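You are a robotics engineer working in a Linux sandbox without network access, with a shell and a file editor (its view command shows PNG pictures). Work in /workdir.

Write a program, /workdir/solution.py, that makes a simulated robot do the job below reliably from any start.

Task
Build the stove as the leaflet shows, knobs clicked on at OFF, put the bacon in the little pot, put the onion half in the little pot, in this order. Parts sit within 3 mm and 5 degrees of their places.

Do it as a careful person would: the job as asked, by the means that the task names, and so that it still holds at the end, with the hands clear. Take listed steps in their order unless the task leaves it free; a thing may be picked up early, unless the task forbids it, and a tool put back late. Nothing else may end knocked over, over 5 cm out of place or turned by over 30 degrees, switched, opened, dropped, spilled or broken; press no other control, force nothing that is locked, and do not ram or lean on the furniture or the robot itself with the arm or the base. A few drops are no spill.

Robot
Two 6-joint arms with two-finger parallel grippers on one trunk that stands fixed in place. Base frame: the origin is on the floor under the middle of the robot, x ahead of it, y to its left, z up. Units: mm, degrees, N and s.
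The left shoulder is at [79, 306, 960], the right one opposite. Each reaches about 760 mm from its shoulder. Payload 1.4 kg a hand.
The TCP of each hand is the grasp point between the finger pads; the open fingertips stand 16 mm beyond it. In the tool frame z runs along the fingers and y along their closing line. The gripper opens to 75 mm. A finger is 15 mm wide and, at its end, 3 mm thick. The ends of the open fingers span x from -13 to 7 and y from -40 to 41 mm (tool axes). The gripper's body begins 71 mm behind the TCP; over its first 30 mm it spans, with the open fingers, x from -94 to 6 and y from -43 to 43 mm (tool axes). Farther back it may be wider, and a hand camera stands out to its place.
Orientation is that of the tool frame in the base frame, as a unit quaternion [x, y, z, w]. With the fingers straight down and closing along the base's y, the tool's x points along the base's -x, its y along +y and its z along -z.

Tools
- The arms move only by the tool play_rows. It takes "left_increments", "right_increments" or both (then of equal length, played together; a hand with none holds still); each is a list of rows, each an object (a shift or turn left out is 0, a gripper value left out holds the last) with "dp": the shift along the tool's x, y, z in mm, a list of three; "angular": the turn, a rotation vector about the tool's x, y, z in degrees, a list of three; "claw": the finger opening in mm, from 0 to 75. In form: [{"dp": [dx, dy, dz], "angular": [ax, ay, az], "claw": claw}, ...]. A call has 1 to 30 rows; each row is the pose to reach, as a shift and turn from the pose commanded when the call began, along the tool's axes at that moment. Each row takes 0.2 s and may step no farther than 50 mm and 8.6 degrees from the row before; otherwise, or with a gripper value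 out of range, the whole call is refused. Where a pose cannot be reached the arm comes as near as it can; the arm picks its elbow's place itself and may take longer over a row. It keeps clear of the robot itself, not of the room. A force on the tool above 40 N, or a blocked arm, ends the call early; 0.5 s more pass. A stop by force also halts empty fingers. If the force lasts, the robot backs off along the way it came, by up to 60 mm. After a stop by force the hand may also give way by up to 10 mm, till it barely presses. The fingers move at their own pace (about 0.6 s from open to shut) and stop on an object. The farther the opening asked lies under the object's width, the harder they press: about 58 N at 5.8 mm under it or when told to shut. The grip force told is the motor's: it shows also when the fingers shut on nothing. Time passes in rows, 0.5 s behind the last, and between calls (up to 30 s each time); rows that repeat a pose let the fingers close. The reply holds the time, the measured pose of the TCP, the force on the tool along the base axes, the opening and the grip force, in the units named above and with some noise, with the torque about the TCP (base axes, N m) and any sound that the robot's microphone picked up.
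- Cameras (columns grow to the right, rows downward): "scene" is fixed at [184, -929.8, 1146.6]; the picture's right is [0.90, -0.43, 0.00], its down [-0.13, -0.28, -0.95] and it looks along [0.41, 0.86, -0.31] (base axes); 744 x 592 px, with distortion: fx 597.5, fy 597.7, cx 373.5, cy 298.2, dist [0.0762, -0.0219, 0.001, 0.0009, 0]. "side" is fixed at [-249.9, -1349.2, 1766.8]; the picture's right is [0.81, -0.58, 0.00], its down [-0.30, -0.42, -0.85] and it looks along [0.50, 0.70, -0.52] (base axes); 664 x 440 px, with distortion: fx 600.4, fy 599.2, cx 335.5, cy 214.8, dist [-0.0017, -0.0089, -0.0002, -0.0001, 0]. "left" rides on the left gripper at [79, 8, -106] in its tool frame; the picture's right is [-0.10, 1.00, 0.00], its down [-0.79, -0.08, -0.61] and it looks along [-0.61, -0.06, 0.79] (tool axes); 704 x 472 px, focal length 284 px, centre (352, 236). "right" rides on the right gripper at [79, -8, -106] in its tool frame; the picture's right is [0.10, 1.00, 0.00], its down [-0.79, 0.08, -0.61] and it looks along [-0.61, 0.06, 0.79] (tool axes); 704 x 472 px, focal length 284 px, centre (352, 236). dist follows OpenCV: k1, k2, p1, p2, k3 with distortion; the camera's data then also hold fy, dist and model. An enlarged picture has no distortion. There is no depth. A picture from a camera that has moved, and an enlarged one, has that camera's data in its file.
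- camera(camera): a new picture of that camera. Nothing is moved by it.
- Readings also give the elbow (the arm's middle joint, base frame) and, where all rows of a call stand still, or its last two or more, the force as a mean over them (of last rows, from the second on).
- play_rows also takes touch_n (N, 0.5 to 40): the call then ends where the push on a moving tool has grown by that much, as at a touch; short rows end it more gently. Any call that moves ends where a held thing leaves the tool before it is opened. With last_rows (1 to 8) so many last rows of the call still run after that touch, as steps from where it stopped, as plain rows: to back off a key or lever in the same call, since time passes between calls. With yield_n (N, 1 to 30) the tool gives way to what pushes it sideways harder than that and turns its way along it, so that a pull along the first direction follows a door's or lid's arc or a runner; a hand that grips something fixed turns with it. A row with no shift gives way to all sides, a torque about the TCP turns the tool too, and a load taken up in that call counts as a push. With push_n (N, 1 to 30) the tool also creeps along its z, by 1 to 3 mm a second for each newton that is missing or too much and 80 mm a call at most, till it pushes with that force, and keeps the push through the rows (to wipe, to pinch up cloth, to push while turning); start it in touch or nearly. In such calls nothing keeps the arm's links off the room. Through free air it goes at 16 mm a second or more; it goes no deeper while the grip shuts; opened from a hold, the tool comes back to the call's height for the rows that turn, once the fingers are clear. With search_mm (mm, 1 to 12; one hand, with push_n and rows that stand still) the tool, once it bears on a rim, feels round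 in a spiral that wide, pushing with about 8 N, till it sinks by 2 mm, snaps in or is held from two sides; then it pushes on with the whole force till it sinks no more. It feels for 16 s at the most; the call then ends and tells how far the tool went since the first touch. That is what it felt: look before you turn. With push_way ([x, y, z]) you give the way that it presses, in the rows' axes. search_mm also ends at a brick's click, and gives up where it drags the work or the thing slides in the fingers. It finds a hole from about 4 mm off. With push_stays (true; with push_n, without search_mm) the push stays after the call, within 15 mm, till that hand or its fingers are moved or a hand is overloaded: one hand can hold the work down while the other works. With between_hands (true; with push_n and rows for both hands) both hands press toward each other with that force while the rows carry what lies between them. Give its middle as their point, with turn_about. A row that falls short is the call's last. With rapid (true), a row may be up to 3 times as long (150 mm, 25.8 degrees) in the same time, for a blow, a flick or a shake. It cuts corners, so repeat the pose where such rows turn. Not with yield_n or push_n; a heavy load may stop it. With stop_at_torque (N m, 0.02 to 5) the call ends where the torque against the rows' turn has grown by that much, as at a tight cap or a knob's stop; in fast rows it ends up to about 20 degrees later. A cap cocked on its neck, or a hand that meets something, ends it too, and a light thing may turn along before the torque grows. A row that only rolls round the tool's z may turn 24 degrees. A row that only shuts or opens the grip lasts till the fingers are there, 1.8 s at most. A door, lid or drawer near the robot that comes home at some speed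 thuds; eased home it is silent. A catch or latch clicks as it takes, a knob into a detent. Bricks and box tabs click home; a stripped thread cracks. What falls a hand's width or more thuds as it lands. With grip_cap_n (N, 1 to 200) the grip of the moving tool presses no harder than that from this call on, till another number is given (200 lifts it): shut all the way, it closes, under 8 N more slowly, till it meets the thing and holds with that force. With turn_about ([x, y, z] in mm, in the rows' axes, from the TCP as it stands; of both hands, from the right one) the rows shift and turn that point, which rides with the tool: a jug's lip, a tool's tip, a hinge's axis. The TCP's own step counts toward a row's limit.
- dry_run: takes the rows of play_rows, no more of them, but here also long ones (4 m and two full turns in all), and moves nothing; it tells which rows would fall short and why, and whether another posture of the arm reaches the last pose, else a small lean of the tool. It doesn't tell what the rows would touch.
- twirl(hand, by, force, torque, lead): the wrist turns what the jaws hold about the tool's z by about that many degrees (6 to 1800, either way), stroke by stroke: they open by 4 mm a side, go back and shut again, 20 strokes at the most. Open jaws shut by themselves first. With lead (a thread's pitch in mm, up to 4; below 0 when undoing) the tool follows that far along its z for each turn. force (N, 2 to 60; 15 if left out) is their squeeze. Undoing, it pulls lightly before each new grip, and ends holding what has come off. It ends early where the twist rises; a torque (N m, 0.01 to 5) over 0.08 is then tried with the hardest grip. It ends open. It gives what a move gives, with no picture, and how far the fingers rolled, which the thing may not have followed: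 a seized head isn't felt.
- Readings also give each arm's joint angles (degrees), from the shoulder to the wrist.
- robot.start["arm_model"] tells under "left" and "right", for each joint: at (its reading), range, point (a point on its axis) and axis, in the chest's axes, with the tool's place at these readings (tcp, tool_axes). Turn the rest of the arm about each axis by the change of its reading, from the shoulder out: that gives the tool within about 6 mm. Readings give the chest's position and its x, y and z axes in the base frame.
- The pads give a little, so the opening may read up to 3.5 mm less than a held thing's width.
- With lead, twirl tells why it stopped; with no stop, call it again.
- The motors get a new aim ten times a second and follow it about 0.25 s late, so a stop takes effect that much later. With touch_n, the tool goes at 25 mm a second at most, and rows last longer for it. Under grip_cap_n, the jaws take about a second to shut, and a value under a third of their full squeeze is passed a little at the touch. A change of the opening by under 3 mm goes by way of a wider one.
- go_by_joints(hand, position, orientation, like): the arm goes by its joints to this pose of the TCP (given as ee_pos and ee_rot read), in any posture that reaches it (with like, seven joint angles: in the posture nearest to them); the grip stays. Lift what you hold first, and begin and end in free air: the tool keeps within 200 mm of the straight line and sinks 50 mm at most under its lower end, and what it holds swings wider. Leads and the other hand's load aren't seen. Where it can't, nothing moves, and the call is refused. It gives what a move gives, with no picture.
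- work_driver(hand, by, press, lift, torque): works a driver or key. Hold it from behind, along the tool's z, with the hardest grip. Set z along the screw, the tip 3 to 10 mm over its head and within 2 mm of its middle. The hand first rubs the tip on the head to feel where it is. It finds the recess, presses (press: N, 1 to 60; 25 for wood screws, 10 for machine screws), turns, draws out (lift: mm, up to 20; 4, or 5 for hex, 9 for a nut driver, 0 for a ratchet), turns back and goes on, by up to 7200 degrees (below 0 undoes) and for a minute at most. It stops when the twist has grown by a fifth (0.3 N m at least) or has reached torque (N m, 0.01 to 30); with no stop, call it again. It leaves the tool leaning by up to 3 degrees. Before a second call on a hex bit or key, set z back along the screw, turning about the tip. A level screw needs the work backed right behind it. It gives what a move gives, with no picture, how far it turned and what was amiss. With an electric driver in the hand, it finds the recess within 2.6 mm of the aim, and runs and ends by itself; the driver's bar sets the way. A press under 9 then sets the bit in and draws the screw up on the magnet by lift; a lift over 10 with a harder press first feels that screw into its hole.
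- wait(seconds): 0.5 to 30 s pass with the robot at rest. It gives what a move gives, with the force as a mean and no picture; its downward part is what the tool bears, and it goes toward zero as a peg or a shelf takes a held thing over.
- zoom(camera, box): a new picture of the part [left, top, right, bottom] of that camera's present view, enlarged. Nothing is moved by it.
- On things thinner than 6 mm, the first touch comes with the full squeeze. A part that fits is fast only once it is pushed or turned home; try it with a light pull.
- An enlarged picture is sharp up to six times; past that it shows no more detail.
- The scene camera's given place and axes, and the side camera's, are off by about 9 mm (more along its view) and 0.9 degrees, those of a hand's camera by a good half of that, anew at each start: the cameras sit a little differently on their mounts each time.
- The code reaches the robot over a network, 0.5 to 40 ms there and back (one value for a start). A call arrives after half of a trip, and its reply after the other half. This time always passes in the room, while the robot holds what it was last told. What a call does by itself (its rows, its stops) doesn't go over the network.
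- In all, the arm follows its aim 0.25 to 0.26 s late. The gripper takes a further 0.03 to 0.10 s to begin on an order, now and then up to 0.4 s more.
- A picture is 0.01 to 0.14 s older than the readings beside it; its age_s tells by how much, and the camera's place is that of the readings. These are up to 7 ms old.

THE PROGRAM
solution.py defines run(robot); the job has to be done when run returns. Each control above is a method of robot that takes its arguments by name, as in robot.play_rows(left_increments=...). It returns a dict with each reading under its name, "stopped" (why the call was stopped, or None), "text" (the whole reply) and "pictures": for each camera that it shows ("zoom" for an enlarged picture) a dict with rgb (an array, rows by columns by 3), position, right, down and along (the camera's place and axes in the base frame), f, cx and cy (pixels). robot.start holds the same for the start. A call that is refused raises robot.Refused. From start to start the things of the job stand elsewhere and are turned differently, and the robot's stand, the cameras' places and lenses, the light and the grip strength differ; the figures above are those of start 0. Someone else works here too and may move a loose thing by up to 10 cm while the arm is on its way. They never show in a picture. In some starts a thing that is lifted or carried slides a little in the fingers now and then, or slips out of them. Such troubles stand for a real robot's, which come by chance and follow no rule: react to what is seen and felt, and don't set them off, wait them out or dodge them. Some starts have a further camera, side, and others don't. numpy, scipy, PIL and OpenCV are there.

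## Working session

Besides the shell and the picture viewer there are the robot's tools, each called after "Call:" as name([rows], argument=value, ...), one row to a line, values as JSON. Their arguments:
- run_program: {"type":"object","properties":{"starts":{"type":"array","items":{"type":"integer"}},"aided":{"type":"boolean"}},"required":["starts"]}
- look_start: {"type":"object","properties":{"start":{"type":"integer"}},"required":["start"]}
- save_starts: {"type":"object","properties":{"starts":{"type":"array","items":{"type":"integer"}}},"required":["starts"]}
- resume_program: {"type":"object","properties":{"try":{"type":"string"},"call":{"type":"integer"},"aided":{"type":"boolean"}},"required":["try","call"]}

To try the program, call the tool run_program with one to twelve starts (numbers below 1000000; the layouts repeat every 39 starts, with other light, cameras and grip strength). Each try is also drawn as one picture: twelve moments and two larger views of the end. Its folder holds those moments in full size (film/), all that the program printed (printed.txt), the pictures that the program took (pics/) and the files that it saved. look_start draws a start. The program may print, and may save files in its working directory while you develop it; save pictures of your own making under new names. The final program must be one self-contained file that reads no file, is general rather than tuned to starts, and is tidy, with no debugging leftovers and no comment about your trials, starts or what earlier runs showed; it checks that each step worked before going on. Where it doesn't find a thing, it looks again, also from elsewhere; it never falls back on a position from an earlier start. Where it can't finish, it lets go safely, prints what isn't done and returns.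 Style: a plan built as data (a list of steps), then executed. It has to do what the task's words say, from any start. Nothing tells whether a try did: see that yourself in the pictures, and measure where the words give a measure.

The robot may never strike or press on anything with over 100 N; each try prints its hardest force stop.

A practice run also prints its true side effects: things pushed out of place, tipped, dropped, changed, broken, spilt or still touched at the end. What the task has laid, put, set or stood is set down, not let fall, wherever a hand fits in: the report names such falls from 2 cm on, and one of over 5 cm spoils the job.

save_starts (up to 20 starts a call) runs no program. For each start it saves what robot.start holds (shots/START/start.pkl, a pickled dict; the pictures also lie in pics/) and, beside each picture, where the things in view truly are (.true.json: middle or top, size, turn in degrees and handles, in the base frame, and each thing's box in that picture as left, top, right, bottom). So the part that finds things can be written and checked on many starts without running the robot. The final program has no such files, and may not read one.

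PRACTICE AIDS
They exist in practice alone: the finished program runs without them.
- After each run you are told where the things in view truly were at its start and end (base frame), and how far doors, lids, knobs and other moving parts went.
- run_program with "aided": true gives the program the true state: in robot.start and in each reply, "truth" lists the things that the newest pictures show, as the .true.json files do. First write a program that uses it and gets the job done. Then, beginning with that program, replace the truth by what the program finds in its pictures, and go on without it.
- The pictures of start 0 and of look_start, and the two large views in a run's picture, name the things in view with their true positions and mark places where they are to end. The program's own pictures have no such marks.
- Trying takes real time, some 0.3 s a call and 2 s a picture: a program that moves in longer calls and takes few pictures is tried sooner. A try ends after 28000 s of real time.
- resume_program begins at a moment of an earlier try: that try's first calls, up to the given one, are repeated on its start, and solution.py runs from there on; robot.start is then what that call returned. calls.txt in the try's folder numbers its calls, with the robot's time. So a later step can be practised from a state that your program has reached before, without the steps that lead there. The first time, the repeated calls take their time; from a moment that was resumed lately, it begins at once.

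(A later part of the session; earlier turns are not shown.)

```bash
cd /workdir; ls; ls runs | tail -15; tail -40 runs/034_start79/dbg.txt | cut -c1-220
```

```text
dev
pics
runs
shots
solution.py
src
src_032
start0
tools
view
033_start59
033_start62
033_start63
033_start65
033_start67
034_start100
034_start117
034_start79
034_start81
034_start86
034_start89
034_start91
034_start93
034_start94
034_start96
 leg onion half right 34.04 tilt 16.00 final False [-11.5   43.71  98.89  30.98  83.65  50.3 ] [ 24.16  34.52 113.12  17.24  90.96   4.08]
   inspect #63 onion half 0.80 103 [-0.6  -1.8   3.21 -0.03  0.04 -0.08] lean 18.94 z 746.79
 leg onion half right 30.84 tilt 16.00 final False [-11.75  43.25  98.83  31.55  83.66  50.13] [ 31.9   39.12 104.7   21.01  90.26   1.93]
   take miss [-0.31 -3.71 -4.79 -0.38  0.44 -0.22]
   take miss [-1.81 -2.14 -4.83  0.13  0.77 -0.18]
   take miss [-1.78  0.56 -3.13  1.09  0.75 -0.07]
   gripped 39.80 44 11.80 [ 0.99 -0.2  -0.47  0.98  0.23 -0.09]
   kept/slid 0.70 75.31 0.67 77.65 0.96
   in hand #64 onion half 0.70 75 [ 0.88 -0.04  0.54 -0.42 -0.38  0.21] lean 0.55 z 760.47
   stove 0.00 0 [-549.8  -126.72 -790.76    0.      0.     89.84]
   line up [ 0.    1.94  0.    0.45 -1.21  0.  ]
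   line up [ 0.    1.98  0.    0.4  -0.3   0.  ]
   line up [ 0.    1.98  0.    0.4  -0.26  0.  ]
   line up [ 0.    1.96  0.    0.24 -0.29  0.  ]
   lowered [ 0.26 -1.37  1.82  0.9   0.77 -0.12] (-2.40 -0.80 3.60)
STEP put the onion half in the little pot 735.06
 leg onion half left 22.35 tilt 28.00 final True [49.23 49.83 85.34 17.46 88.86 -0.55] [27.61 51.73 54.5  46.79 93.04  6.86]
   inspect #65 onion half 0.66 102 [ 1.34 -1.74 -0.12  0.09 -0.12  0.  ] lean 0.15 z 746.86
 leg onion half left 19.99 tilt 28.00 final True [49.31 50.27 84.53 17.82 89.03 -0.55] [27.61 51.73 54.5  46.79 93.04  6.86]
   take miss [ 1.54  1.44 -0.47 -0.07 -0.33 -0.24]
   take miss [-0.25 -0.19 -0.43 -0.57  0.21 -0.63]
   gripped 41.50 44 8.90 [-0.76 -0.6  -0.44 -0.69  0.37 -0.73]
   kept/slid 0.65 69.72 0.66 69.67 1.01
   in hand #66 onion half 0.65 69 [ 0.47  0.04  0.02  0.06  1.13 -0.15] lean 1.32 z 913.71
   stove 0.51 442.55 [-1.5  -1.22  0.16  0.58  0.29  0.31]
   line up [0.   0.95 0.   0.09 0.33 0.  ]
   line up [0.   0.96 0.   0.13 0.02 0.  ]
   lowered [ 0.32  0.08 -4.14  0.51 -0.04 -0.15] (-0.30 -0.20 1.40)
   stove 0.57 549.25 [-0.79 -0.44  0.47  0.48  0.26  0.26]
   check #67 onion half 0.70 0 [  -0.4    -0.13  -17.91    0.11    0.08 -119.99] lean 0.11 z 844.79
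STEP see that the little pot still sits right 772.94
   stove 0.51 896.37 [-0.85 -0.69  1.31  0.26  0.11  0.23]
   check #68 little pot 0.61 282 [ 2.63 -0.69 -0.22 -0.    0.06  1.18] lean 0.06 z 840.57
      TRUE little pot [ 3. -1.] z 870.00 yaw 1.00 tilt 0
   stove 0.54 1282.45 [-0.67 -0.19  0.45  0.27 -0.05  0.22]
   check #69 little pot 0.64 276 [ 2.38  0.23 -0.29 -0.1  -0.43  1.19] lean 0.44 z 840.68
      TRUE little pot [ 3. -1.] z 870.00 yaw 1.00 tilt 0
   stove 0.50 781.37 [-0.67 -0.39  1.78  0.31 -0.44  0.26]
   check #70 little pot 0.55 266 [ 2.79 -0.32 -0.32  0.19  0.12  1.58] lean 0.22 z 840.40
      TRUE little pot [ 3. -1.] z 870.00 yaw 1.00 tilt 0
```

```bash
cd /workdir; wc -l src/*; cat src/80_actions.py
```

```text
    13 src/00_head.py
    95 src/10_geometry.py
   134 src/20_shapes_core.py
   168 src/25_things.py
   185 src/30_vision_core.py
    94 src/35_colours.py
    79 src/40_kinematics.py
    60 src/45_gripper.py
   334 src/50_arm.py
   149 src/55_scene.py
   171 src/60_seeing.py
   132 src/70_planning.py
   498 src/80_actions.py
    33 src/90_run.py
  2145 total
# ---------------------------------------------------------------- doing the work

# Stances of a hand: azimuth (outward) and distance from its shoulder, height, tilt and twist.
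PARKED = (35, 250, 1000, 0, 0)
LOOKOUTS = ((12, 225, 1000, -8, 0), (12, 380, 1020, 3, 0), (-35, 400, 1020, 5, 0), (-35, 235, 1000, -8, 0))
MORE_LOOKOUTS = ((28, 300, 990, -5, -25), (-10, 310, 960, -5, 0), (-55, 330, 980, 0, 20))
FAST, STEADY, SLOW = 45, 18, 7
TRIES = 9

# Blur makes a part look smaller, and so farther away: by this share of its distance for each mm that a pixel spans.
SEEMING_DEPTH = 0.0055

# The pot is measured mostly by its rim, which looks so many mm nearer and higher than it is.
POT_SEEMS_NEARER, POT_SEEMS_HIGHER = 1.65, 2.0

# The wrist springs back as the pot's weight comes off it: tilts of the hand, and how far (mm) the pot ends ahead.
POT_OVERSHOOT = (0, 32, 52), (0.4, 1.8, -1.2)

# Where a part is aimed, outward and sideways of its place, each time that it has not found its guide.
PROBES = ((0, 0, 0), (0, 0, 0), (-1.8, 0, 0), (1.8, 0, 0), (0, 1.8, 0), (0, -1.8, 0))


class Builder:
    """Looks at the table and moves the parts, one arm at a time."""

    def __init__(self, robot):
        self.calibration = Calibration()
        self.arms = [Arm(robot, hand, self.calibration) for hand in SIDES]
        self.scene = Scene(self.calibration)
        self.working, self.aim, self.last_seen, self.stove_lost = self.arms[0], None, None, False
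        self.ruled_out, self.given_up, self.begun, self.troubled = [], [], None, False
        self.misfits = Counter()

    # -- moving

    def travel(self, arm, goal, **options):
        """Lift the hand, take it over whatever stands in its way, and bring it down to a pose."""
        self.use(arm)
        start, points, routes = arm.tool, hand_points(OPEN), []
        if arm.held:
            underside = np.vstack([circle(arm.held.kind.radius, 0, 24), circle(arm.held.kind.radius / 2, 0)])
            points = np.vstack([points, np.c_[carry(arm.grip, underside), np.zeros(len(underside))]])
        blocks = self.scene.blocks(arm.held)
        for height in max(start[2, 3] + 15, goal[2, 3]) + np.arange(0, 200, 15):
            up, down = arm.straight(start, 0, height - start[2, 3]), arm.straight(goal, height - goal[2, 3], 0)
            across = np.array([arm.pose_of(joints) for joints in np.linspace(up[-1], down[0], 30)])
            crowded = ((25 - gaps(blocks, across, points, enough=25.0).min(1)) ** 2).sum()
            routes.append((crowded + height / 3, up, down))
            if crowded < 5:
                break
        _, up, down = min(routes, key=lambda route: route[0])
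        arm.trim = np.zeros(6)
        arm.glide((up[1:], STEADY), (down[:1], FAST), (down[1:], STEADY), **options)

    def stand(self, arm, azimuth, distance, height, *more):
        """Take the open hand to a stance, or as much higher as it takes to keep clear."""
        if not self.scene.boards:
            self.use(arm)
            return arm.glide(([arm.stance(azimuth, distance, height, *more)], FAST), rest=2)
        tools = np.array([arm.pose_of(arm.stance(azimuth, distance, height + up, *more)) for up in range(0, 106, 15)])
        free = gaps(self.scene.blocks(), tools, hand_points(OPEN), enough=20.0).min(0)
        return self.travel(arm, tools[np.argmax(free)], rest=2, claw=OPEN)

    def use(self, arm):
        """Make room for this arm by parking the other one."""
        if self.working is not arm:
            self.stand(self.working, *PARKED)
        self.working = arm

    # -- looking

    def look_round(self, arm, stances):
        views = []
        for stance in stances:
            self.stand(arm, *stance)
            views.append(arm.look())
        return views

    def look_down(self, arm, point, height, short=15, tilt=5, twist=0, size=None):
        """A view from a hand at that height above a point, and short of it."""
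        way = (point - shoulder(arm.side))[:2]
        azimuth, distance = arm.side * heading(way) - twist / 5, max(length(way) - short, 235)
        self.stand(arm, azimuth, distance, point[2] + height, tilt, twist, point)
        return arm.look(point, size)

    def sight_stove(self, view):
        """Correct the calibration by the stove as the view shows it; give the fit."""
        fit = fit_stove(self.scene, view)
        debug_note("   stove", fit.score, fit.count, difference(fit.frame, self.scene.stove))  #DBG
        if fit.score > GOOD_FIT:
            self.calibration.absorb(view, fit)
        return fit

    def track_stove(self, view):
        """Sight the stove while at work on it. If it is in plain view but does not fit, it has been moved."""
        fit = self.sight_stove(view)
        if fit.count > 250 and fit.score < NO_FIT:
            self.stove_lost = True
            raise Trouble("the stove is not where it was")

    def regain_stove(self):
        """Look for the stove round its last place."""
        self.calibration.put_stove(self.scene.stove)
        self.calibrate(self.working, [])
        if self.calibration.covariance[0, 0] > 50 ** 2:
            self.use(next(arm for arm in self.arms if arm is not self.working))
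            raise Trouble("the stove does not show")
        self.stove_lost = False

    def discover_stove(self, arm):
        """Look round for the stove, wherever it stands; give the views."""
        views, found = [], []
        for stances in (LOOKOUTS, MORE_LOOKOUTS):
            views += self.look_round(arm, stances)
            found += [(find_stove(view), view) for view in views[len(found):]]
            fit, view = max(found, key=lambda pair: (pair[0].score - 0.3) * pair[0].count)
            if fit.score > GOOD_FIT and fit.count > 300:
                self.calibration.put_stove(fit.frame)
                self.calibration.absorb(view, fit)
                return views
        raise Trouble(f"the {arm.hand} camera does not show the stove")

    def calibrate(self, arm, views):
        """Look at the stove from three sides, and take in the other views of it as well; give all views."""
        close = []
        for how in ((190, 60, 10, 0), (140, 70, 10, 35), (140, 120, 25, -35)):
            close.append(self.look_down(arm, self.scene.stove[:3, 3], *how))
            self.sight_stove(close[-1])
        for view in views:
            self.calibration.moved(arm.side, math.inf)
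            self.sight_stove(arm.place(view))
        return views + close

    def survey(self):
        """Find the stove, the boards and the parts."""
        for arm in self.arms:
            arm.anchor(arm.stance(*PARKED))
        self.scene.loose = []
        left, right = self.arms
        views = self.calibrate(left, self.discover_stove(left))
        views += self.calibrate(right, self.look_round(right, LOOKOUTS))
        boards = []
        for arm in self.arms:
            fit = find_board(self.scene, [view.arm.place(view) for view in views], arm.side)
            if fit.score < POOR_FIT:
                views += self.look_round(arm, MORE_LOOKOUTS)
                fit = find_board(self.scene, views, arm.side)
            boards.append(fit.frame)
            debug_note("board", fit.score, fit.frame[:3, 3] - self.scene.stove[:3, 3])  #DBG
        self.scene.boards = boards
        self.take_stock(views)
        self.search(MORE_LOOKOUTS)
        debug_note("survey", self.calibration.state[:4], [(t.kind.name, t.frame[:3, 3]) for t in self.scene.loose])  #DBG
        return True

    def examine(self, kinds, place):
        """Go and look whether a part of these kinds lies at a place; give the score and the part."""
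        arm = min(self.arms, key=lambda arm: length(place - shoulder(arm.side)) - 60 * (arm is self.working))
        view = self.look_down(arm, place, 115, size=2 * kinds[0].radius + 80)
        score, thing = identify(self.scene, [view], kinds, place, closely=True)
        debug_fit("examine", view, thing.kind, Fit(thing.frame, score, 0, None), pose(None, place), [])  #DBG
        return score * (length((thing.frame[:3, 3] - place)[:2]) < 32), thing

    def take_stock(self, views):
        """Search the views for all parts whose places are not known, and look closely at what is in doubt."""
        def times_in(records, thing):
            return sum(name == thing.kind.name and length(there - thing.frame[:3, 3]) < 25 for name, there in records)

        def worth(candidate):
            match, score, thing = candidate
            return match + 2 * score - 0.45 * times_in(self.given_up, thing) - 9 * times_in(self.ruled_out, thing)

        scene = self.scene
        for kinds, _ in PARTS:
            name = kinds[0].name
            for candidate in sorted(find_parts(scene, views, kinds) if scene.lacking(name) else (), key=worth)[::-1]:
                match, score, thing = candidate
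                place = thing.frame[:3, 3]
                if not scene.lacking(name) or scene.taken(thing.kind, thing.frame) or worth(candidate) < 0.8:
                    continue
                if score < (GOOD_FIT if match > 0.7 else GOOD_FIT + 0.1):
                    score, thing = self.examine(kinds, place)
                if score > GOOD_FIT and not scene.taken(thing.kind, thing.frame):
                    scene.loose.append(thing)
                else:
                    self.ruled_out.append((name, place))

    def search(self, *rounds):
        """While parts are lacking, look for them: where one was last seen, then from the rounds of stances."""
        place, self.last_seen = self.last_seen, None
        if place is not None and self.scene.lacking():
            self.take_stock([self.look_down(self.working, place, 190, short) for short in (70, -30)])
        for stances, arm in itertools.product(rounds, sorted(self.arms, key=lambda arm: arm is not self.working)):
            if self.scene.lacking():
                self.take_stock(self.look_round(arm, stances))
        self.ruled_out = []

    def forget(self, thing):
        """Count a part as lacking, to be looked for round its last place."""
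        self.scene.loose.remove(thing)
        self.given_up.append((thing.kind.name, thing.frame[:3, 3]))
        self.last_seen, self.aim = self.scene.grounded(thing.frame[None, :2, 3])[0], None

    def inspect(self, arm, thing):
        """Measure a loose part from close by."""
        kind, scene, place = thing.kind, self.scene, thing.frame[:3, 3]
        view = arm.look(carry(thing.frame, UP * kind.height / 2), 2 * kind.radius + 60)
        others = [(STOVE, scene.stove), *scene.bodies(thing)]
        fit = fit_part(scene, [view], kind, [thing.frame, *scene.rests(kind, place, yaw_of(thing.frame))], 12, others)
        if fit.score < GOOD_FIT + 0.15:
            free = fit_near(view, kind, thing.frame, spread(4, 5), others, [thing.frame], 25)
            turned = fit_any_turn(scene, [view], kind, place, 25, others)
            fit = fit_askew(view, kind, best_fit([fit, turned, free._replace(score=free.score - 0.06)]), others)
        for other in ways_of_lying(kind):
            if other is not thing.kind and fit.score < GOOD_FIT + 0.15:
                turned = fit_askew(view, other, fit_any_turn(scene, [view], other, place, 25, others), others)
                kind, fit = (other, turned) if turned.score > fit.score + 0.03 else (kind, fit)
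        if kind is POT:
            fit = fit_handles([view], fit, others, thing.frame)
        debug_fit("inspect", view, kind, fit, thing.frame, others)  #DBG
        if fit.score < GOOD_FIT:
            self.forget(thing)
            raise Trouble(f"the {kind.name} is not where it was")
        thing.kind, thing.frame = kind, fit.frame

    def measure_grip(self, view):
        """Find how the held part sits in the hand."""
        arm = view.arm
        fit = fit_in_hand(view, arm.held.kind, arm.tool, arm.grip)
        debug_fit("in hand", view, arm.held.kind, fit, arm.tool @ arm.grip, [], arm.tool)  #DBG
        if fit.score < GOOD_FIT:
            raise Trouble(f"the {arm.held.kind.name} does not show in the hand as it was taken")
        arm.grip = inverse(arm.tool) @ fit.frame

    def measure_seat(self, view, thing, landing):
        """Measure a part that should sit at landing; give how far it is off, or None if it does not show there."""
        kind, scene = thing.kind, self.scene
        place, others = scene.stove @ landing, [(STOVE, scene.stove), *scene.bodies(thing)]
        tries = [place @ pose(rot_z(yaw)) for yaw in ((0, -8, 8) if kind.period else (0,))]
        fit = fit_near(view, kind, place, spread(2.5, (3, 3, 4)), others, tries, 15)
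        if kind is POT:
            fit = fit_handles([view], fit, others)
        debug_fit("check", view, kind, fit, place, others, scene.stove)  #DBG
        if fit.score < GOOD_FIT:
            return None
        sight = fit.frame[:3, 3] - view.frame[:3, 3]
        error = sight * length(sight) / view.f * SEEMING_DEPTH
        if kind is POT:
            level, sunk = sight * [1, 1, 0], place[2, 3] + POT_SEEMS_HIGHER - fit.frame[2, 3]
            error = level * sunk / -sight[2] - POT_SEEMS_NEARER * unit(level)
        thing.frame = shift(*-error) @ fit.frame
        off = difference(inverse(scene.stove) @ thing.frame, landing)
        return np.r_[off[:5], wrap(off[5], kind.period) if kind.period else 0.0]

    # -- handling

    def approach(self, things, step):
        """Bring a hand over the part that is easiest to take to its place, and plan its carry from a close look."""
        seen = None
        for inertia in (3, 3, 7, 12, 18):
            legs = [(plan_leg(self.scene, self.arms, thing, goals_of(self.scene, step, thing.kind), inertia), thing)
                    for thing in things]
            leg, thing = min(legs, key=lambda pair: pair[0].cost)
            debug_note(" leg", thing.kind.name, leg.arm.hand, leg.cost, "tilt", 180 - lean_of(leg.hold), "final", leg.final, leg.arm.joints_for(thing.frame @ leg.hold), leg.arm.joints_for(self.scene.stove @ leg.landing @ leg.hold))  #DBG
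            if leg.cost > UNSAFE_COST:
                self.forget(thing)
                raise Trouble(f"the {thing.kind.name} cannot be carried to its place from where it seems to be")
            things, self.aim = [thing], thing.frame @ leg.hold
            hover = shift(z=HOVER) @ self.aim
            off = difference(hover, leg.arm.tool)
            if seen is leg.arm and length(off[:3]) < 25 and length(off[3:]) < 25:
                return thing, leg
            roomy = gaps(ROBOT_BLOCKS, hover[None], hand_points(OPEN)).min() > 8
            self.travel(leg.arm, hover, claw=OPEN if roomy else leg.width + 2 * FINGER_GAP)
            self.inspect(leg.arm, thing)
            seen = leg.arm
        raise Trouble(f"no hold on the {thing.kind.name} was found")

    def take(self, thing, leg):
        """Close the fingers on a part. A flat one is taken as deep as can be, as little of it meets the pads."""
        arm, kind, tool = leg.arm, thing.kind, thing.frame @ leg.hold
        claw = opening(self.scene.blocks(thing), tool, leg.width)
        tool = shift(z=-1.0 if kind.height < 20 else 0.0) @ tool
        way = arm.straight(tool, 30, 0, way_in(tool))
        arm.glide((way[:1], STEADY), (way[1:], SLOW), claw=claw, grip_cap_n=FIRM)
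        for corrections in range(3):
            miss = difference(arm.tool, tool)
            debug_note("   take miss", miss)  #DBG
            if length(miss[:2]) < 1.8 and abs(miss[2] - 0.2) < 1.4 or miss[2] > 6 and corrections:
                break
            arm.correct(arm.aimed(np.zeros(3), tool[:3, 3]))
        miss = difference(arm.tool, tool)
        if max(length(miss[:2]), abs(miss[2])) > 4.8:
            raise Trouble(f"the fingers did not get round the {kind.name}")
        arm.play([arm.order], claw=0, grip_cap_n=kind.squeeze)
        debug_note("   gripped", arm.width, leg.width, arm.reply[arm.hand + "_finger_force"], difference(arm.tool, tool))  #DBG
        if not 0.78 * leg.width < arm.width < leg.width + 4.5:
            raise Trouble(f"the fingers did not close on the {kind.name}")
        arm.held, arm.grip, arm.heard = thing, inverse(arm.tool) @ thing.frame, ""
        arm.grip[1, 3] = inverse(leg.hold)[1, 3]

    def lower(self, arm, landing, entry):
        """Line the held part up over its guide and let it down; give how far it stays off its landing."""
        aim, shoulder_only = max(entry - 2.5, 0), np.eye(6)[1]
        first = arm.nearly(shift(z=aim) @ landing @ inverse(arm.grip))
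        rise = shoulder_only / jacobian(arm.side, first, landing[:3, 3])[2, 1]
        arm.glide(([first + rise * (entry - aim + 7 if entry else 12)], SLOW))
        for _ in range(4):
            first = arm.aimed(arm.grip[:3, 3], landing[:3, 3] + aim * UP)
            debug_note("   line up", first - arm.joints)  #DBG
            if np.abs(first - arm.joints)[3:].max() < 0.2:
                break
            arm.correct(np.where(shoulder_only, arm.joints, first))
        first = np.where(shoulder_only, first, arm.joints)
        if not entry:
            arm.correct(first + 6 * rise)
        misses = []
        for depth in (aim + 2, aim + 6) if entry else (1, 4):
            way = arm.straight(arm.pose_of(first), 0, -depth) if aim > 5 else [first, first - rise * depth]
            arm.glide((way[-1:] if misses else way, 0.6 * SLOW))
            misses.append(difference(arm.tool @ arm.grip, landing))
            debug_note("   lowered", misses[-1], arm.reply[arm.hand + "_wrist_force"])  #DBG
            if misses[-1][2] < (5.0 if arm.held.kind.name in FOOD else 1.2 if entry else 1.8):
                break
        return np.r_[misses[0][:2], misses[-1][2]]

    def press(self, arm):
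        """Push the held knob down, harder and harder, till it clicks."""
        seated = arm.joints
        for push in (6, 9, 11):
            if "snap" not in arm.heard:
                arm.follow([seated], push=push)
                debug_note("   push", push, difference(arm.tool, arm.pose_of(seated)), arm.reply[arm.hand + "_wrist_force"])  #DBG
        if "snap" not in arm.heard:
            raise Trouble("the knob did not click")

    def set_down(self, leg):
        """Carry the held part to its landing and let it go there."""
        arm, scene, kind = leg.arm, self.scene, leg.arm.held.kind
        self.aim = scene.stove @ leg.landing @ leg.hold
        self.travel(arm, scene.stove @ leg.landing @ shift(z=leg.entry + 22) @ inverse(arm.grip))
        miss, outward = np.zeros(3), rot_z(heading(self.aim[:3, 3] - shoulder(arm.side)))
        ahead = unit((self.aim[:3, 2] - self.aim[:3, 0]) * [1, 1, 0]) * (kind is POT)
        allowance = shift(*-ahead * np.interp(180 - lean_of(self.aim), *POT_OVERSHOOT))
        probes = PROBES if leg.entry else PROBES[:1] * 3
        for number, probe in enumerate(probes, 1):
            view = arm.look()
            self.measure_grip(view)
            self.track_stove(view)
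            aside = outward @ probe - 0.6 * miss * [1, 1, 0]
            miss = self.lower(arm, shift(*aside) @ allowance @ scene.stove @ leg.landing, leg.entry)
            on_guide = miss[2] > max(3.0, leg.entry / 2) and leg.entry > 0
            off_centre = length((aside + miss)[:2]) > 1.3 and kind is POT and leg.final
            if miss[2] < 7 and (number == len(probes) or not (on_guide or off_centre)):
                break
            arm.glide((arm.straight(arm.tool, 0, leg.entry + 22 - miss[2]), STEADY))
        else:
            raise Trouble(f"the {kind.name} does not go down on its place")
        if kind is KNOB and leg.final:
            self.press(arm)
        self.let_go(arm, leg.entry)

    def let_go(self, arm, entry=0.0):
        """Relax the arm, open the fingers and draw them back."""
        thing, arm.held, arm.trim = arm.held, None, np.zeros(6)
        arm.follow([arm.joints], rest=0)
        thing.frame = arm.tool @ arm.grip
        arm.play([arm.order], claw=opening(self.scene.blocks(thing), arm.tool, arm.width + 1.5))
        arm.glide((arm.straight(arm.tool, 0, 20), SLOW), (arm.straight(arm.tool, 35, entry + HOVER), STEADY))

    def check(self, arm, thing, landing):
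        """Look at a part on the stove, from up to three sides; if it sits as it should, count it as built in.

        At first only a very good seat will do, since the measuring has its errors too.
        """
        scene, kind, offs = self.scene, thing.kind, []
        leeway = min((1.8 if kind is POT else 2.2) + 0.25 * self.misfits[thing], 2.7)
        for twist in (0, 35, -35):
            if twist or kind is POT:
                view = self.look_down(arm, (scene.stove @ landing)[:3, 3], 140, 40, 5, twist, 300)
            else:
                view = arm.look()
            self.track_stove(view)
            if (off := self.measure_seat(view, thing, landing)) is not None:
                offs.append(off)
                off = np.mean(offs[-2:], 0)
                misfit = max(length(off[:2]) / leeway, abs(off[2]) / 2.7, length(off[3:5]) / 3.5, abs(off[5]) / 3.8)
                if kind is KNOB or misfit < (0.7 if len(offs) == 1 and twist >= 0 else 1):
                    return scene.build_in(thing, nudged(landing, off * [1, 1, 0, 0, 0, 1]))
                if len(offs) > 1 and misfit > 1.5:
                    break
        self.misfits[thing] += 1
        raise Trouble(f"the {kind.name} does not sit right")

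    def check_food(self, arm, thing, landing):
        """Look into the pot for a piece of food. If it does not show there, it may show nowhere else either."""
        scene, kinds = self.scene, ways_of_lying(thing.kind)
        for twist in (0, 35, -35):
            view = self.look_down(arm, (scene.stove @ landing)[:3, 3], 140, 0, 5, twist, 300)
            self.sight_stove(view)
            place = scene.grounded((scene.stove @ landing)[None, :2, 3])[0]
            score, seen = identify(scene, [view], kinds, place, True, thing)
            debug_fit("check", view, seen.kind, Fit(seen.frame, score, 0, None), scene.stove @ landing, [])  #DBG
            if score > POOR_FIT and length((seen.frame - scene.stove @ scene.pot.frame)[:2, 3]) < POT_FLOOR_RADIUS:
                thing.kind = seen.kind
                return scene.build_in(thing, inverse(scene.stove) @ seen.frame)
        self.forget(thing)
        self.search(LOOKOUTS)
        if not scene.lacking(thing.kind.name):
            raise Trouble(f"the {thing.kind.name} lies outside the pot")
        return scene.built.append(Thing(thing.kind, landing))

    def check_again(self, step):
        """Look whether the part of an earlier step still sits right; if not, it counts as loose again."""
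        thing = next(thing for thing in self.scene.built if thing.kind.name == step.name)
        seats = [step.seat @ pose(rot_z(yaw)) for yaw in range(0, 360, thing.kind.period)]
        landing = min(seats, key=lambda seat: length(difference(seat, thing.frame)))
        self.scene.built.remove(thing)
        self.scene.loose.append(thing)
        thing.frame = self.scene.stove @ thing.frame
        self.misfits[thing] += 2
        self.check(self.working, thing, landing)

    def put_back(self, arm):
        """Set the held part down where it was taken."""
        arm.glide((arm.straight(arm.tool, 0, 15), SLOW))
        self.travel(arm, shift(z=25) @ arm.held.frame @ inverse(arm.grip))
        self.lower(arm, arm.held.frame, 0.0)
        self.let_go(arm)

    def recover(self):
        """After trouble: put back what the hand still holds, draw the hand back and give it a fresh order."""
        arm = self.working
        if self.aim is not None:
            arm.shunned.append(self.aim)
        self.aim = None
        for _ in range(3):
            try:
                if arm.held and arm.width >= 2:
                    self.put_back(arm)
            except Trouble as trouble:
                print(trouble)
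        if arm.held:
            arm.held.frame = arm.tool @ arm.grip
            self.forget(arm.held)
        arm.held, arm.trim = None, np.zeros(6)
        arm.play([arm.order], claw=min(arm.width + 10, OPEN))
        arm.glide((arm.straight(arm.tool, 0, 45), STEADY))
        arm.anchor(arm.motors)

    def persist(self, action, *arguments):
        """Repeat an action till it tells whether it has worked, and recover from each trouble on the way."""
        for _ in range(TRIES):
            try:
                if self.troubled:
                    self.recover()
                    self.troubled = False
                if (outcome := action(*arguments)) is not None:
                    return outcome
            except Trouble as trouble:
                print(trouble)
                debug_note("TROUBLE", trouble)  #DBG
                self.troubled = True
        return False

    def work_on(self, step):
        """Take a step of the plan one carry further; tell whether it is done, or None while it goes on."""
        scene = self.scene
        debug_note("STEP", step.words, time.time() - DBG["t0"])  #DBG
        if step.again and any(thing.kind.name == step.name for thing in scene.built):
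            self.check_again(step)
            return True
        if self.stove_lost:
            self.regain_stove()
        if self.last_seen is not None or not any(loose.kind.name == step.name for loose in scene.loose):
            self.search(LOOKOUTS, MORE_LOOKOUTS)
        things = [loose for loose in scene.loose if loose.kind.name == step.name]
        if not things:
            return False
        begun = [loose for loose in things if loose is self.begun or loose.frame[2, 3] > scene.table + 40]
        thing, leg = self.approach(begun or things, step)
        self.begun = thing
        self.take(thing, leg)
        self.set_down(leg)
        if leg.final:
            self.aim = None
            leg.arm.play([leg.arm.order], claw=OPEN)
            (self.check_food if step.seat is None else self.check)(leg.arm, thing, leg.landing)
            return True
        thing.frame = pose(rot_z(yaw_of(thing.frame)), scene.grounded(thing.frame[None, :2, 3])[0])
        return None

    def retire(self):
        """Park the working arm."""
        self.use(None)
        return True
```

```bash
cd /workdir; cat src/70_planning.py src/90_run.py; cat dev/t_potchecks.py dev/t_potchk2.py
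```

```text
# ---------------------------------------------------------------- choosing holds and routes

HOVER, FINGER_GAP = 50.0, 4.0
RELAY_COST, UNSAFE_COST = 9.0, 70.0

# Heights above the pot's floor at which food may be let go where the hand does not fit in, with their costs.
DROPS, LONGEST_FALL = ((4, 0), (9, 1), (14, 3), (18, 7), (25, 26), (32, 32), (39, 40)), 42

# A place for a part: its pose on the stove, the turns that are as good, how high above it the part meets its
# guide, and its cost.
Goal = namedtuple("Goal", "seat turns entry cost")

# One carry. hold is the tool's pose on the part, landing the part's pose on the stove when it is set down.
Leg = namedtuple("Leg", "cost arm hold width landing entry final")


def crowding(blocks, tools, width):
    """The cost of each tool pose from how near the hand comes to obstacles."""
    free = gaps(blocks, tools, hand_points(width), enough=10.0)
    return (1.5 * np.maximum(3 - free, 0) ** 2 + (10 - free) / 10).sum(0)


def opening(blocks, tool, width):
    """How far to open the fingers round a part, so that they have room on both their sides."""
    least = crowding(blocks, tool[None], width + 2 * FINGER_GAP)
    for gap in (10.0, 8.0, 6.0, 5.0):
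        if crowding(blocks, tool[None], width + 3 * gap) < least + 1:
            return min(width + 2 * gap, OPEN)
    return width + 2 * FINGER_GAP


def way_in(tools):
    """The steepest direction along the pads, from which the fingers come down round a part."""
    return unit(UP - tools[..., :3, 1] * tools[..., 2:3, 1])


def posture_costs(arm, tools):
    """The cost of each tool pose from how awkward it is for the arm; endless if out of reach."""
    joints, raised = arm.joints_for(tools), arm.joints_for(shift(z=0.6 * HOVER) @ tools)
    elbow, sway, roll = (joints[..., k] - arm.offsets[k] for k in (2, 4, 5))
    costs = (np.maximum(62 - elbow, elbow - 130).clip(0) / 14) ** 2 + ((sway - 90) / 30) ** 2 + (roll / 70) ** 2
    for failed in arm.shunned:
        near = np.linalg.norm(tools[:, :3, 3] - failed[:3, 3], axis=1) < 30
        costs += 8 * near * np.exp(6 * ((tools[:, :3, :3] * failed[:3, :3]).sum((1, 2)) - 3))
    lacking = np.maximum(4 - arm.spare(joints), 1 - arm.spare(raised)).clip(0)
    return np.where(lacking < 4, costs + 5 * lacking, np.inf)


def hold_costs(arms, kind, frame, turns, blocks):
    """The cost of each hold on a part that stands at frame and is turned, by turn, arm, azimuth and variant."""
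    tools, allowed = frame @ kind.holds.poses, np.isfinite(kind.holds.costs)
    wanted = np.any([np.roll(allowed, angle // AZIMUTHS.step, 0) for angle in turns], 0)
    costs = np.full((len(arms), *wanted.shape), np.inf)
    costs[:, wanted] = [posture_costs(arm, tools[wanted]) for arm in arms]
    for width in np.unique(kind.holds.widths) if blocks else ():
        chosen = (costs.min(0) < 25) & (kind.holds.widths == width)
        near, opened = tools[chosen], width + 2 * FINGER_GAP
        near[:, :3, 3] += 30 * way_in(near)
        costs[:, chosen] += np.maximum(crowding(blocks, tools[chosen], opened), crowding(ROBOT_BLOCKS, near, opened))
        costs[:, ~chosen & (kind.holds.widths == width)] = np.inf
    return np.array([np.roll(costs, -angle // AZIMUTHS.step, 1) for angle in turns])


def leant(kind, place, lean):
    """The pose of a part that touches down at a place with its top leant towards the robot."""
    rotation = rot_y(-lean)
    height = kind.radius * rotation[2, 0] + kind.height / 2 * rotation[2, 2]
    return pose(rotation, place + height * UP) @ shift(z=-kind.height / 2)


def plan_leg(scene, arms, thing, goals, inertia):
    """The next carry on a part's cheapest way to one of its goals.

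    Where no hand can take it there in one hold, it is first set down where it can be taken anew.
    inertia is the cost of a hold that lies far from where its arm is now.
    """
    kind, blocks = thing.kind, scene.blocks(thing)
    take = hold_costs(arms, kind, thing.frame, [0], blocks)[0] + kind.holds.costs
    take += [inertia * np.minimum(np.abs(arm.joints_for(thing.frame @ kind.holds.poses) - arm.joints).sum(-1) / 90, 1)
             for arm in arms]

    def cheapest(costs, goal, final):
        which, arm, azimuth, variant = np.unravel_index(np.argmin(costs), costs.shape)
        return Leg(costs.min(), arms[arm], kind.holds.poses[azimuth, variant], kind.holds.widths[variant],
                   goal.seat @ pose(rot_z(goal.turns[which])), goal.entry, final)

    legs, finish = [], np.full_like(take, np.inf)
    for goal in sorted(goals, key=lambda goal: goal.cost):
        if goal.cost < finish.min() + 4:
            put = 2 * hold_costs(arms, kind, scene.stove @ goal.seat, goal.turns, blocks) + goal.cost
            legs.append(cheapest(take + put, goal, True))
            finish = np.minimum(finish, put.min(0) + kind.holds.costs)

    def relay(spot, lean, obstacles):
        seat, turns = leant(kind, spot, lean), range(0, 360 if lean else kind.period or 360, 10)
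        there = hold_costs(arms, kind, shift(*spot), turns, obstacles)
        onward = (there + finish).min((1, 2, 3), keepdims=True) + RELAY_COST + lean
        there = hold_costs(arms, kind, seat, turns, obstacles) if lean else there
        return cheapest(take + there + onward, Goal(inverse(scene.stove) @ seat, turns, 0.0, 0.0), False)

    for lean in (0, 20):
        if min(leg.cost for leg in legs) > take.min() + finish.min() + RELAY_COST + lean:
            bounds = sorted(((relay(spot, lean, []).cost, *spot) for spot in scene.free_spots(thing)))
            for bound, *spot in bounds[:25]:
                if bound + 2 < min(leg.cost for leg in legs):
                    legs.append(relay(np.array(spot), lean, blocks))
    return min(legs, key=lambda leg: leg.cost)


def goals_in_pot(scene, kind):
    """Places in the pot for a piece of food, with room left for another; low, level and far ones cost least."""
    floor = carry(scene.stove @ scene.pot.frame, POT_FLOOR * UP)
    inside = [(other, frame[:3, 3]) for other, frame in scene.things(*scene.loose) if other.name in FOOD]
    places = np.vstack([circle(POT_FLOOR_RADIUS - kind.radius - 4, 0), circle(19, 0)[:12 * bool(inside)]])
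    goals = []
    for place, (drop, fall_cost), lean in itertools.product(places, DROPS, (0, 18, 36)):
        touch = max((other.radius + kind.radius + 1 - length((there - floor - place)[:2]) for other, there in inside),
                    default=0)
        cost = max(touch, 0) ** 2 / 2 if inside else 1 - place[0] / length(place)
        seat = inverse(scene.stove) @ leant(kind, floor + place + drop * UP, lean)
        fall = carry(seat, UP * kind.height / 2)[2] - kind.height / 2 - scene.pot.frame[2, 3] - POT_FLOOR
        if fall < LONGEST_FALL:
            goals.append(Goal(seat, ALL_ROUND, POT.height - POT_FLOOR - drop, cost + fall_cost + lean / 2.5))
    return goals


def goals_of(scene, step, kind):
    if step.seat is None:
        return goals_in_pot(scene, kind)
    return [Goal(step.seat, range(0, 360, kind.period or 10), step.entry, 0.0)]


# ---------------------------------------------------------------- the plan

# seat is the part's pose on the stove (None: in the pot); entry is how high above it the part meets its guide.
# A step marked again looks at a part that is in its place already, and sets it anew only if it has shifted.
Step = namedtuple("Step", "words name seat entry again", defaults=(False,))

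PLAN = [
    Step("click the left knob on at OFF", KNOB.name, shift(*STEMS[0], 3.3), 12.7),
    Step("click the right knob on at OFF", KNOB.name, shift(*STEMS[1], 3.3), 12.7),
    Step("put an alloy base on the left tube", BASE.name, shift(*BURNERS[0], 5.0), 14.2),
    Step("put an alloy base on the right tube", BASE.name, shift(*BURNERS[1], 5.0), 14.2),
    Step("put a brass ring on the left base", RING.name, shift(*BURNERS[0], 16.6), 6.6),
    Step("put a brass ring on the right base", RING.name, shift(*BURNERS[1], 16.6), 6.6),
    Step("put a black cover on the left ring", COVER.name, shift(*BURNERS[0], 23.8), 4.5),
    Step("put a black cover on the right ring", COVER.name, shift(*BURNERS[1], 23.8), 4.5),
    Step("put a pan support round the left burner", SUPPORT.name, shift(*BURNERS[0], 0.0), 4.9),
    Step("put a pan support round the right burner", SUPPORT.name, shift(*BURNERS[1], 0.0), 4.9),
    Step("put the little pot on the right support", POT.name, shift(*BURNERS[1], 49.9), 0.0),
    Step("put the bacon in the little pot", BACON.name, None, 0.0),
    Step("put the onion half in the little pot", ONION.name, None, 0.0),
    Step("see that the little pot still sits right", POT.name, shift(*BURNERS[1], 49.9), 0.0, True),
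]


def run(robot):
    robot = debug_start(robot)  #DBG
    builder, done = Builder(robot), 0
    if builder.persist(builder.survey):
        while done < len(PLAN) and builder.persist(builder.work_on, PLAN[done]):
            done += 1
    builder.persist(builder.retire)
    for step in PLAN[done:]:
        print("not done:", step.words)
"""collect check and inspect views of the pot with truths"""
exec(open('/workdir/dev/load.py').read())
D=[]
for d in sorted(sum((glob.glob(f'/workdir/runs/{p}') for p in sys.argv[1:]),[])):
    run=d.split('/')[-1]
    try: L=getlog(run)
    except Exception as e: continue
    for f in L['fits']:
        if ALLK[f['kind']] is POT and f['what'] in ('check','inspect') and f['score']>.4:
            l=L['looks'][f['i']]; T=l['truth']
            p=[t for t in T or [] if t['name']=='little pot']; st=[t for t in T or [] if t['name']=='table stove']
            if not p or (f['what']=='check' and not st) or p[0]['tilt']>1: continue
            true=carry(inverse(pose(rot_z(st[0]['yaw']),(*st[0]['centre'][:2],792))),p[0]['centre'])-28*UP if f['what']=='check' else np.array(p[0]['centre'])-28*UP
            D.append((run,f,{k:v for k,v in l.items() if k!='truth'},true))
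pickle.dump(D,open('/tmp/potchecks.pkl','wb')); print(Counter(d[1]['what'] for d in D))
exec(open('/workdir/dev/load.py').read())
R=[]
for run,f,l,true in pickle.load(open('/tmp/potchecks.pkl','rb')):
    if f['what']!='check': continue
    stove=f['others'][0][1]; want=carry(stove,[*true[:2],49.9]); fr=f['frame']; eye=f['view'][:3,3]
    sight=fr[:3,3]-eye; level=sight*[1,1,0]; s=unit(level); A=np.array([s,np.cross(UP,s),UP])
    sunk=f['expected'][2,3]+2-fr[2,3]; err=level*sunk/-sight[2]-1.65*s
    R.append([*(A@(fr[:3,3]-want)),(A@(fr[:3,3]-err-want))[0],*(A@fr[:3,2]*57.3)[:2],length(level),-sight[2],f['score'],true[0]-82,true[1]-28])
R=np.array(R); print(len(R),'along across z corrected leanA leanB level height score'); print(R.mean(0)); print(R.std(0))
for tgt,cols in ((0,[2]),(0,[4]),(0,[2,4]),(0,[2,4,6,7]),(1,[5])):
    X=np.c_[np.ones(len(R)),R[:,cols]]; w=np.linalg.lstsq(X,R[:,tgt],rcond=None)[0]; print(tgt,cols,w,(R[:,tgt]-X@w).std())
```

```bash
cd /workdir; grep -n "STEP put the little pot\|STEP put the bacon\|STEP set" runs/034_start79/dbg.txt; sed -n '/STEP.*pot on/,/STEP put the onion/p' runs/034_start79/dbg.txt | cut -c1-200 | head -70; ls runs/034_start79; cat tools/potacc.py
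```

```text
267:STEP put the little pot on the right support 534.61
303:STEP put the bacon in the little pot 641.06
STEP put the little pot on the right support 534.61
 leg little pot right 7.31 tilt 44.00 final True [ 12.61  56.8   69.5   22.27 121.37  39.21] [ 35.94  51.32  59.22  27.99  76.59 -13.89]
   inspect #54 little pot 0.61 244 [-1.46 -0.87  1.83  0.16 -0.06 -0.  ] lean 0.25 z 749.58
 leg little pot right 4.85 tilt 44.00 final True [ 12.58  59.01  64.31  27.92 123.82  44.34] [36.89 51.95 58.23 27.48 80.61 -9.42]
   take miss [ 0.35 -2.97 -7.11 -0.48  0.38 -0.17]
   take miss [-1.57 -2.1  -8.67 -0.21  1.02  0.06]
   take miss [-0.04 -0.86 -1.17  0.2   0.5   0.22]
   gripped 3.90 3.50 50.10 [-1.85 -0.88 -0.32  0.1   1.17  0.52]
   kept/slid 0.25 185.46 0.65 201.58 80.11
   in hand #55 little pot 0.65 201 [-0.01  3.25  8.17 -2.76 -3.85  1.78] lean 4.18 z 849.20
   stove 0.53 1177.12 [ 0.18 -3.45 -2.35 -0.04  0.13 -0.51]
   line up [ 0.   -0.14  0.    0.34 -1.02  0.  ]
   line up [ 0.   -0.2   0.    0.12 -0.88  0.  ]
   line up [ 0.   -0.22  0.    0.18 -0.69  0.  ]
   line up [ 0.   -0.24  0.    0.17 -0.59  0.  ]
   lowered [ 2.08 -2.08 -1.38  0.6   0.44  1.56] (2.90 1.70 -5.40)
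   kept/slid 0.63 201.51 0.64 201.57 1.03
   in hand #56 little pot 0.63 201 [-0.02  0.13 -0.25 -0.01  0.06 -0.27] lean 1.73 z 852.49
   stove 0.54 1225.25 [-0.58 -1.29 -0.9  -0.18  0.04 -0.32]
   line up [ 0.    0.28  0.   -0.54  0.19  0.  ]
   line up [ 0.    0.26  0.   -0.56  0.47  0.  ]
   line up [ 0.    0.3   0.   -0.07  0.39  0.  ]
   line up [ 0.    0.23  0.   -0.1   0.33  0.  ]
   lowered [-1.55  0.6   0.02  0.75  0.6   0.58] (-2.00 -2.30 -6.00)
   kept/slid 0.66 201.53 0.66 202.15 1.01
   in hand #57 little pot 0.66 201 [ 0.11  0.09  0.14 -0.08 -0.03  0.17] lean 1.58 z 854.62
   stove 0.52 1240.12 [-1.61  0.38 -1.05 -0.04  0.21 -0.09]
   line up [ 0.    0.81  0.   -0.38 -0.03  0.  ]
   line up [ 0.    0.84  0.    0.02 -0.02  0.  ]
   lowered [-0.37 -0.25  0.09  0.4   0.49  0.01] (4.00 3.80 -4.40)
   stove 0.51 1389.71 [-0.69  0.1   0.29  0.09 -0.37 -0.05]
   check #58 little pot 0.64 296 [ 0.51 -1.07  0.51 -0.35 -0.33  0.2 ] lean 0.48 z 842.16
      TRUE little pot [ 1. -1.] z 870.00 yaw 0.00 tilt 0
   stove 0.54 1540.73 [ 0.    0.06  1.03  0.31 -0.25  0.02]
   check #59 little pot 0.67 284 [ 0.44  0.23 -0.05 -0.18 -0.18  0.4 ] lean 0.25 z 840.86
      TRUE little pot [ 1. -1.] z 870.00 yaw 0.00 tilt 0
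STEP put the bacon in the little pot 641.06
 leg bacon right 12.64 tilt 47.00 final True [-12.54  26.76 134.56  11.31  43.53 -79.44] [33.22 60.38 50.08 23.42 92.14  2.37]
   inspect #60 bacon 0.65 164 [ 1.27  1.53  3.49 -0.36 -0.11 -1.07] lean 0.56 z 749.58
 leg bacon right 10.31 tilt 47.00 final True [-11.92  25.46 135.43   9.88  44.11 -77.11] [33.22 60.38 50.08 23.42 92.14  2.37]
   take miss [ 1.58 -3.25 -2.31 -0.19  0.56 -0.34]
   take miss [ 0.1  -2.59 -2.23  0.09  1.26 -0.31]
   take miss [-0.06 -1.22 -0.99  0.79  1.22 -0.29]
   gripped 28.60 30.00 9.70 [ 0.89 -1.21 -0.34  0.87  1.15 -0.28]
   kept/slid 0.65 88.00 0.76 106.00 1.53
   in hand #61 bacon 0.76 106 [ 2.83  0.31 -1.82 -0.2   4.3   0.27] lean 3.45 z 911.59
   stove 0.60 351.75 [ 0.98  0.54  0.04 -0.32 -0.03 -0.25]
   line up [ 0.   -0.05  0.    0.3  -1.2   0.  ]
   line up [ 0.   -0.11  0.    0.32 -0.18  0.  ]
   line up [ 0.   -0.14  0.    0.33  0.04  0.  ]
   line up [ 0.   -0.15  0.    0.34  0.04  0.  ]
   lowered [ 0.07 -0.5  -5.01  0.4   0.75  0.53] (-0.90 0.00 3.10)
   stove 0.51 1156.30 [-0.62 -0.07  0.25  0.17 -0.09  0.1 ]
   check #62 bacon 0.60 0 [   2.33   -2.72   -4.56    0.29    0.65 -179.  ] lean 0.46 z 844.10
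STEP put the onion half in the little pot 694.46
calls.txt
dbg.txt
film
film.png
log.pkl
pics
printed.txt
solution.py
import glob,re,sys
import numpy as np
num=r'-?\d+\.?\d*'
for f in sorted(sum((glob.glob(f'/workdir/runs/{p}/dbg.txt') for p in sys.argv[1:]),[])):
    lines=open(f).read().splitlines(); low=None; food=False
    for i,l in enumerate(lines):
        if 'lowered' in l: low=[float(x) for x in re.findall(num,l)][:3]
        if 'leg little pot' in l: leg=l
        if re.search(r'check #\d+ little pot',l) and i+1<len(lines) and 'TRUE' in lines[i+1]:
            m=[float(x) for x in re.findall(num,l[l.index('['):])]; t=[float(x) for x in re.findall(num,lines[i+1][lines[i+1].index('['):])]
            print(f.split('/')[-2],leg.split()[3],'low',low[:2],'meas %.1f %.1f z %.1f yaw %.1f'%(m[0],m[1],m[2],m[5]),'true %.1f %.1f yaw %.0f'%(t[0],t[1],t[3]),'|t| %.1f'%np.hypot(*t[:2]),'err %.1f %.1f'%(m[0]-t[0],m[1]-t[1]))
```

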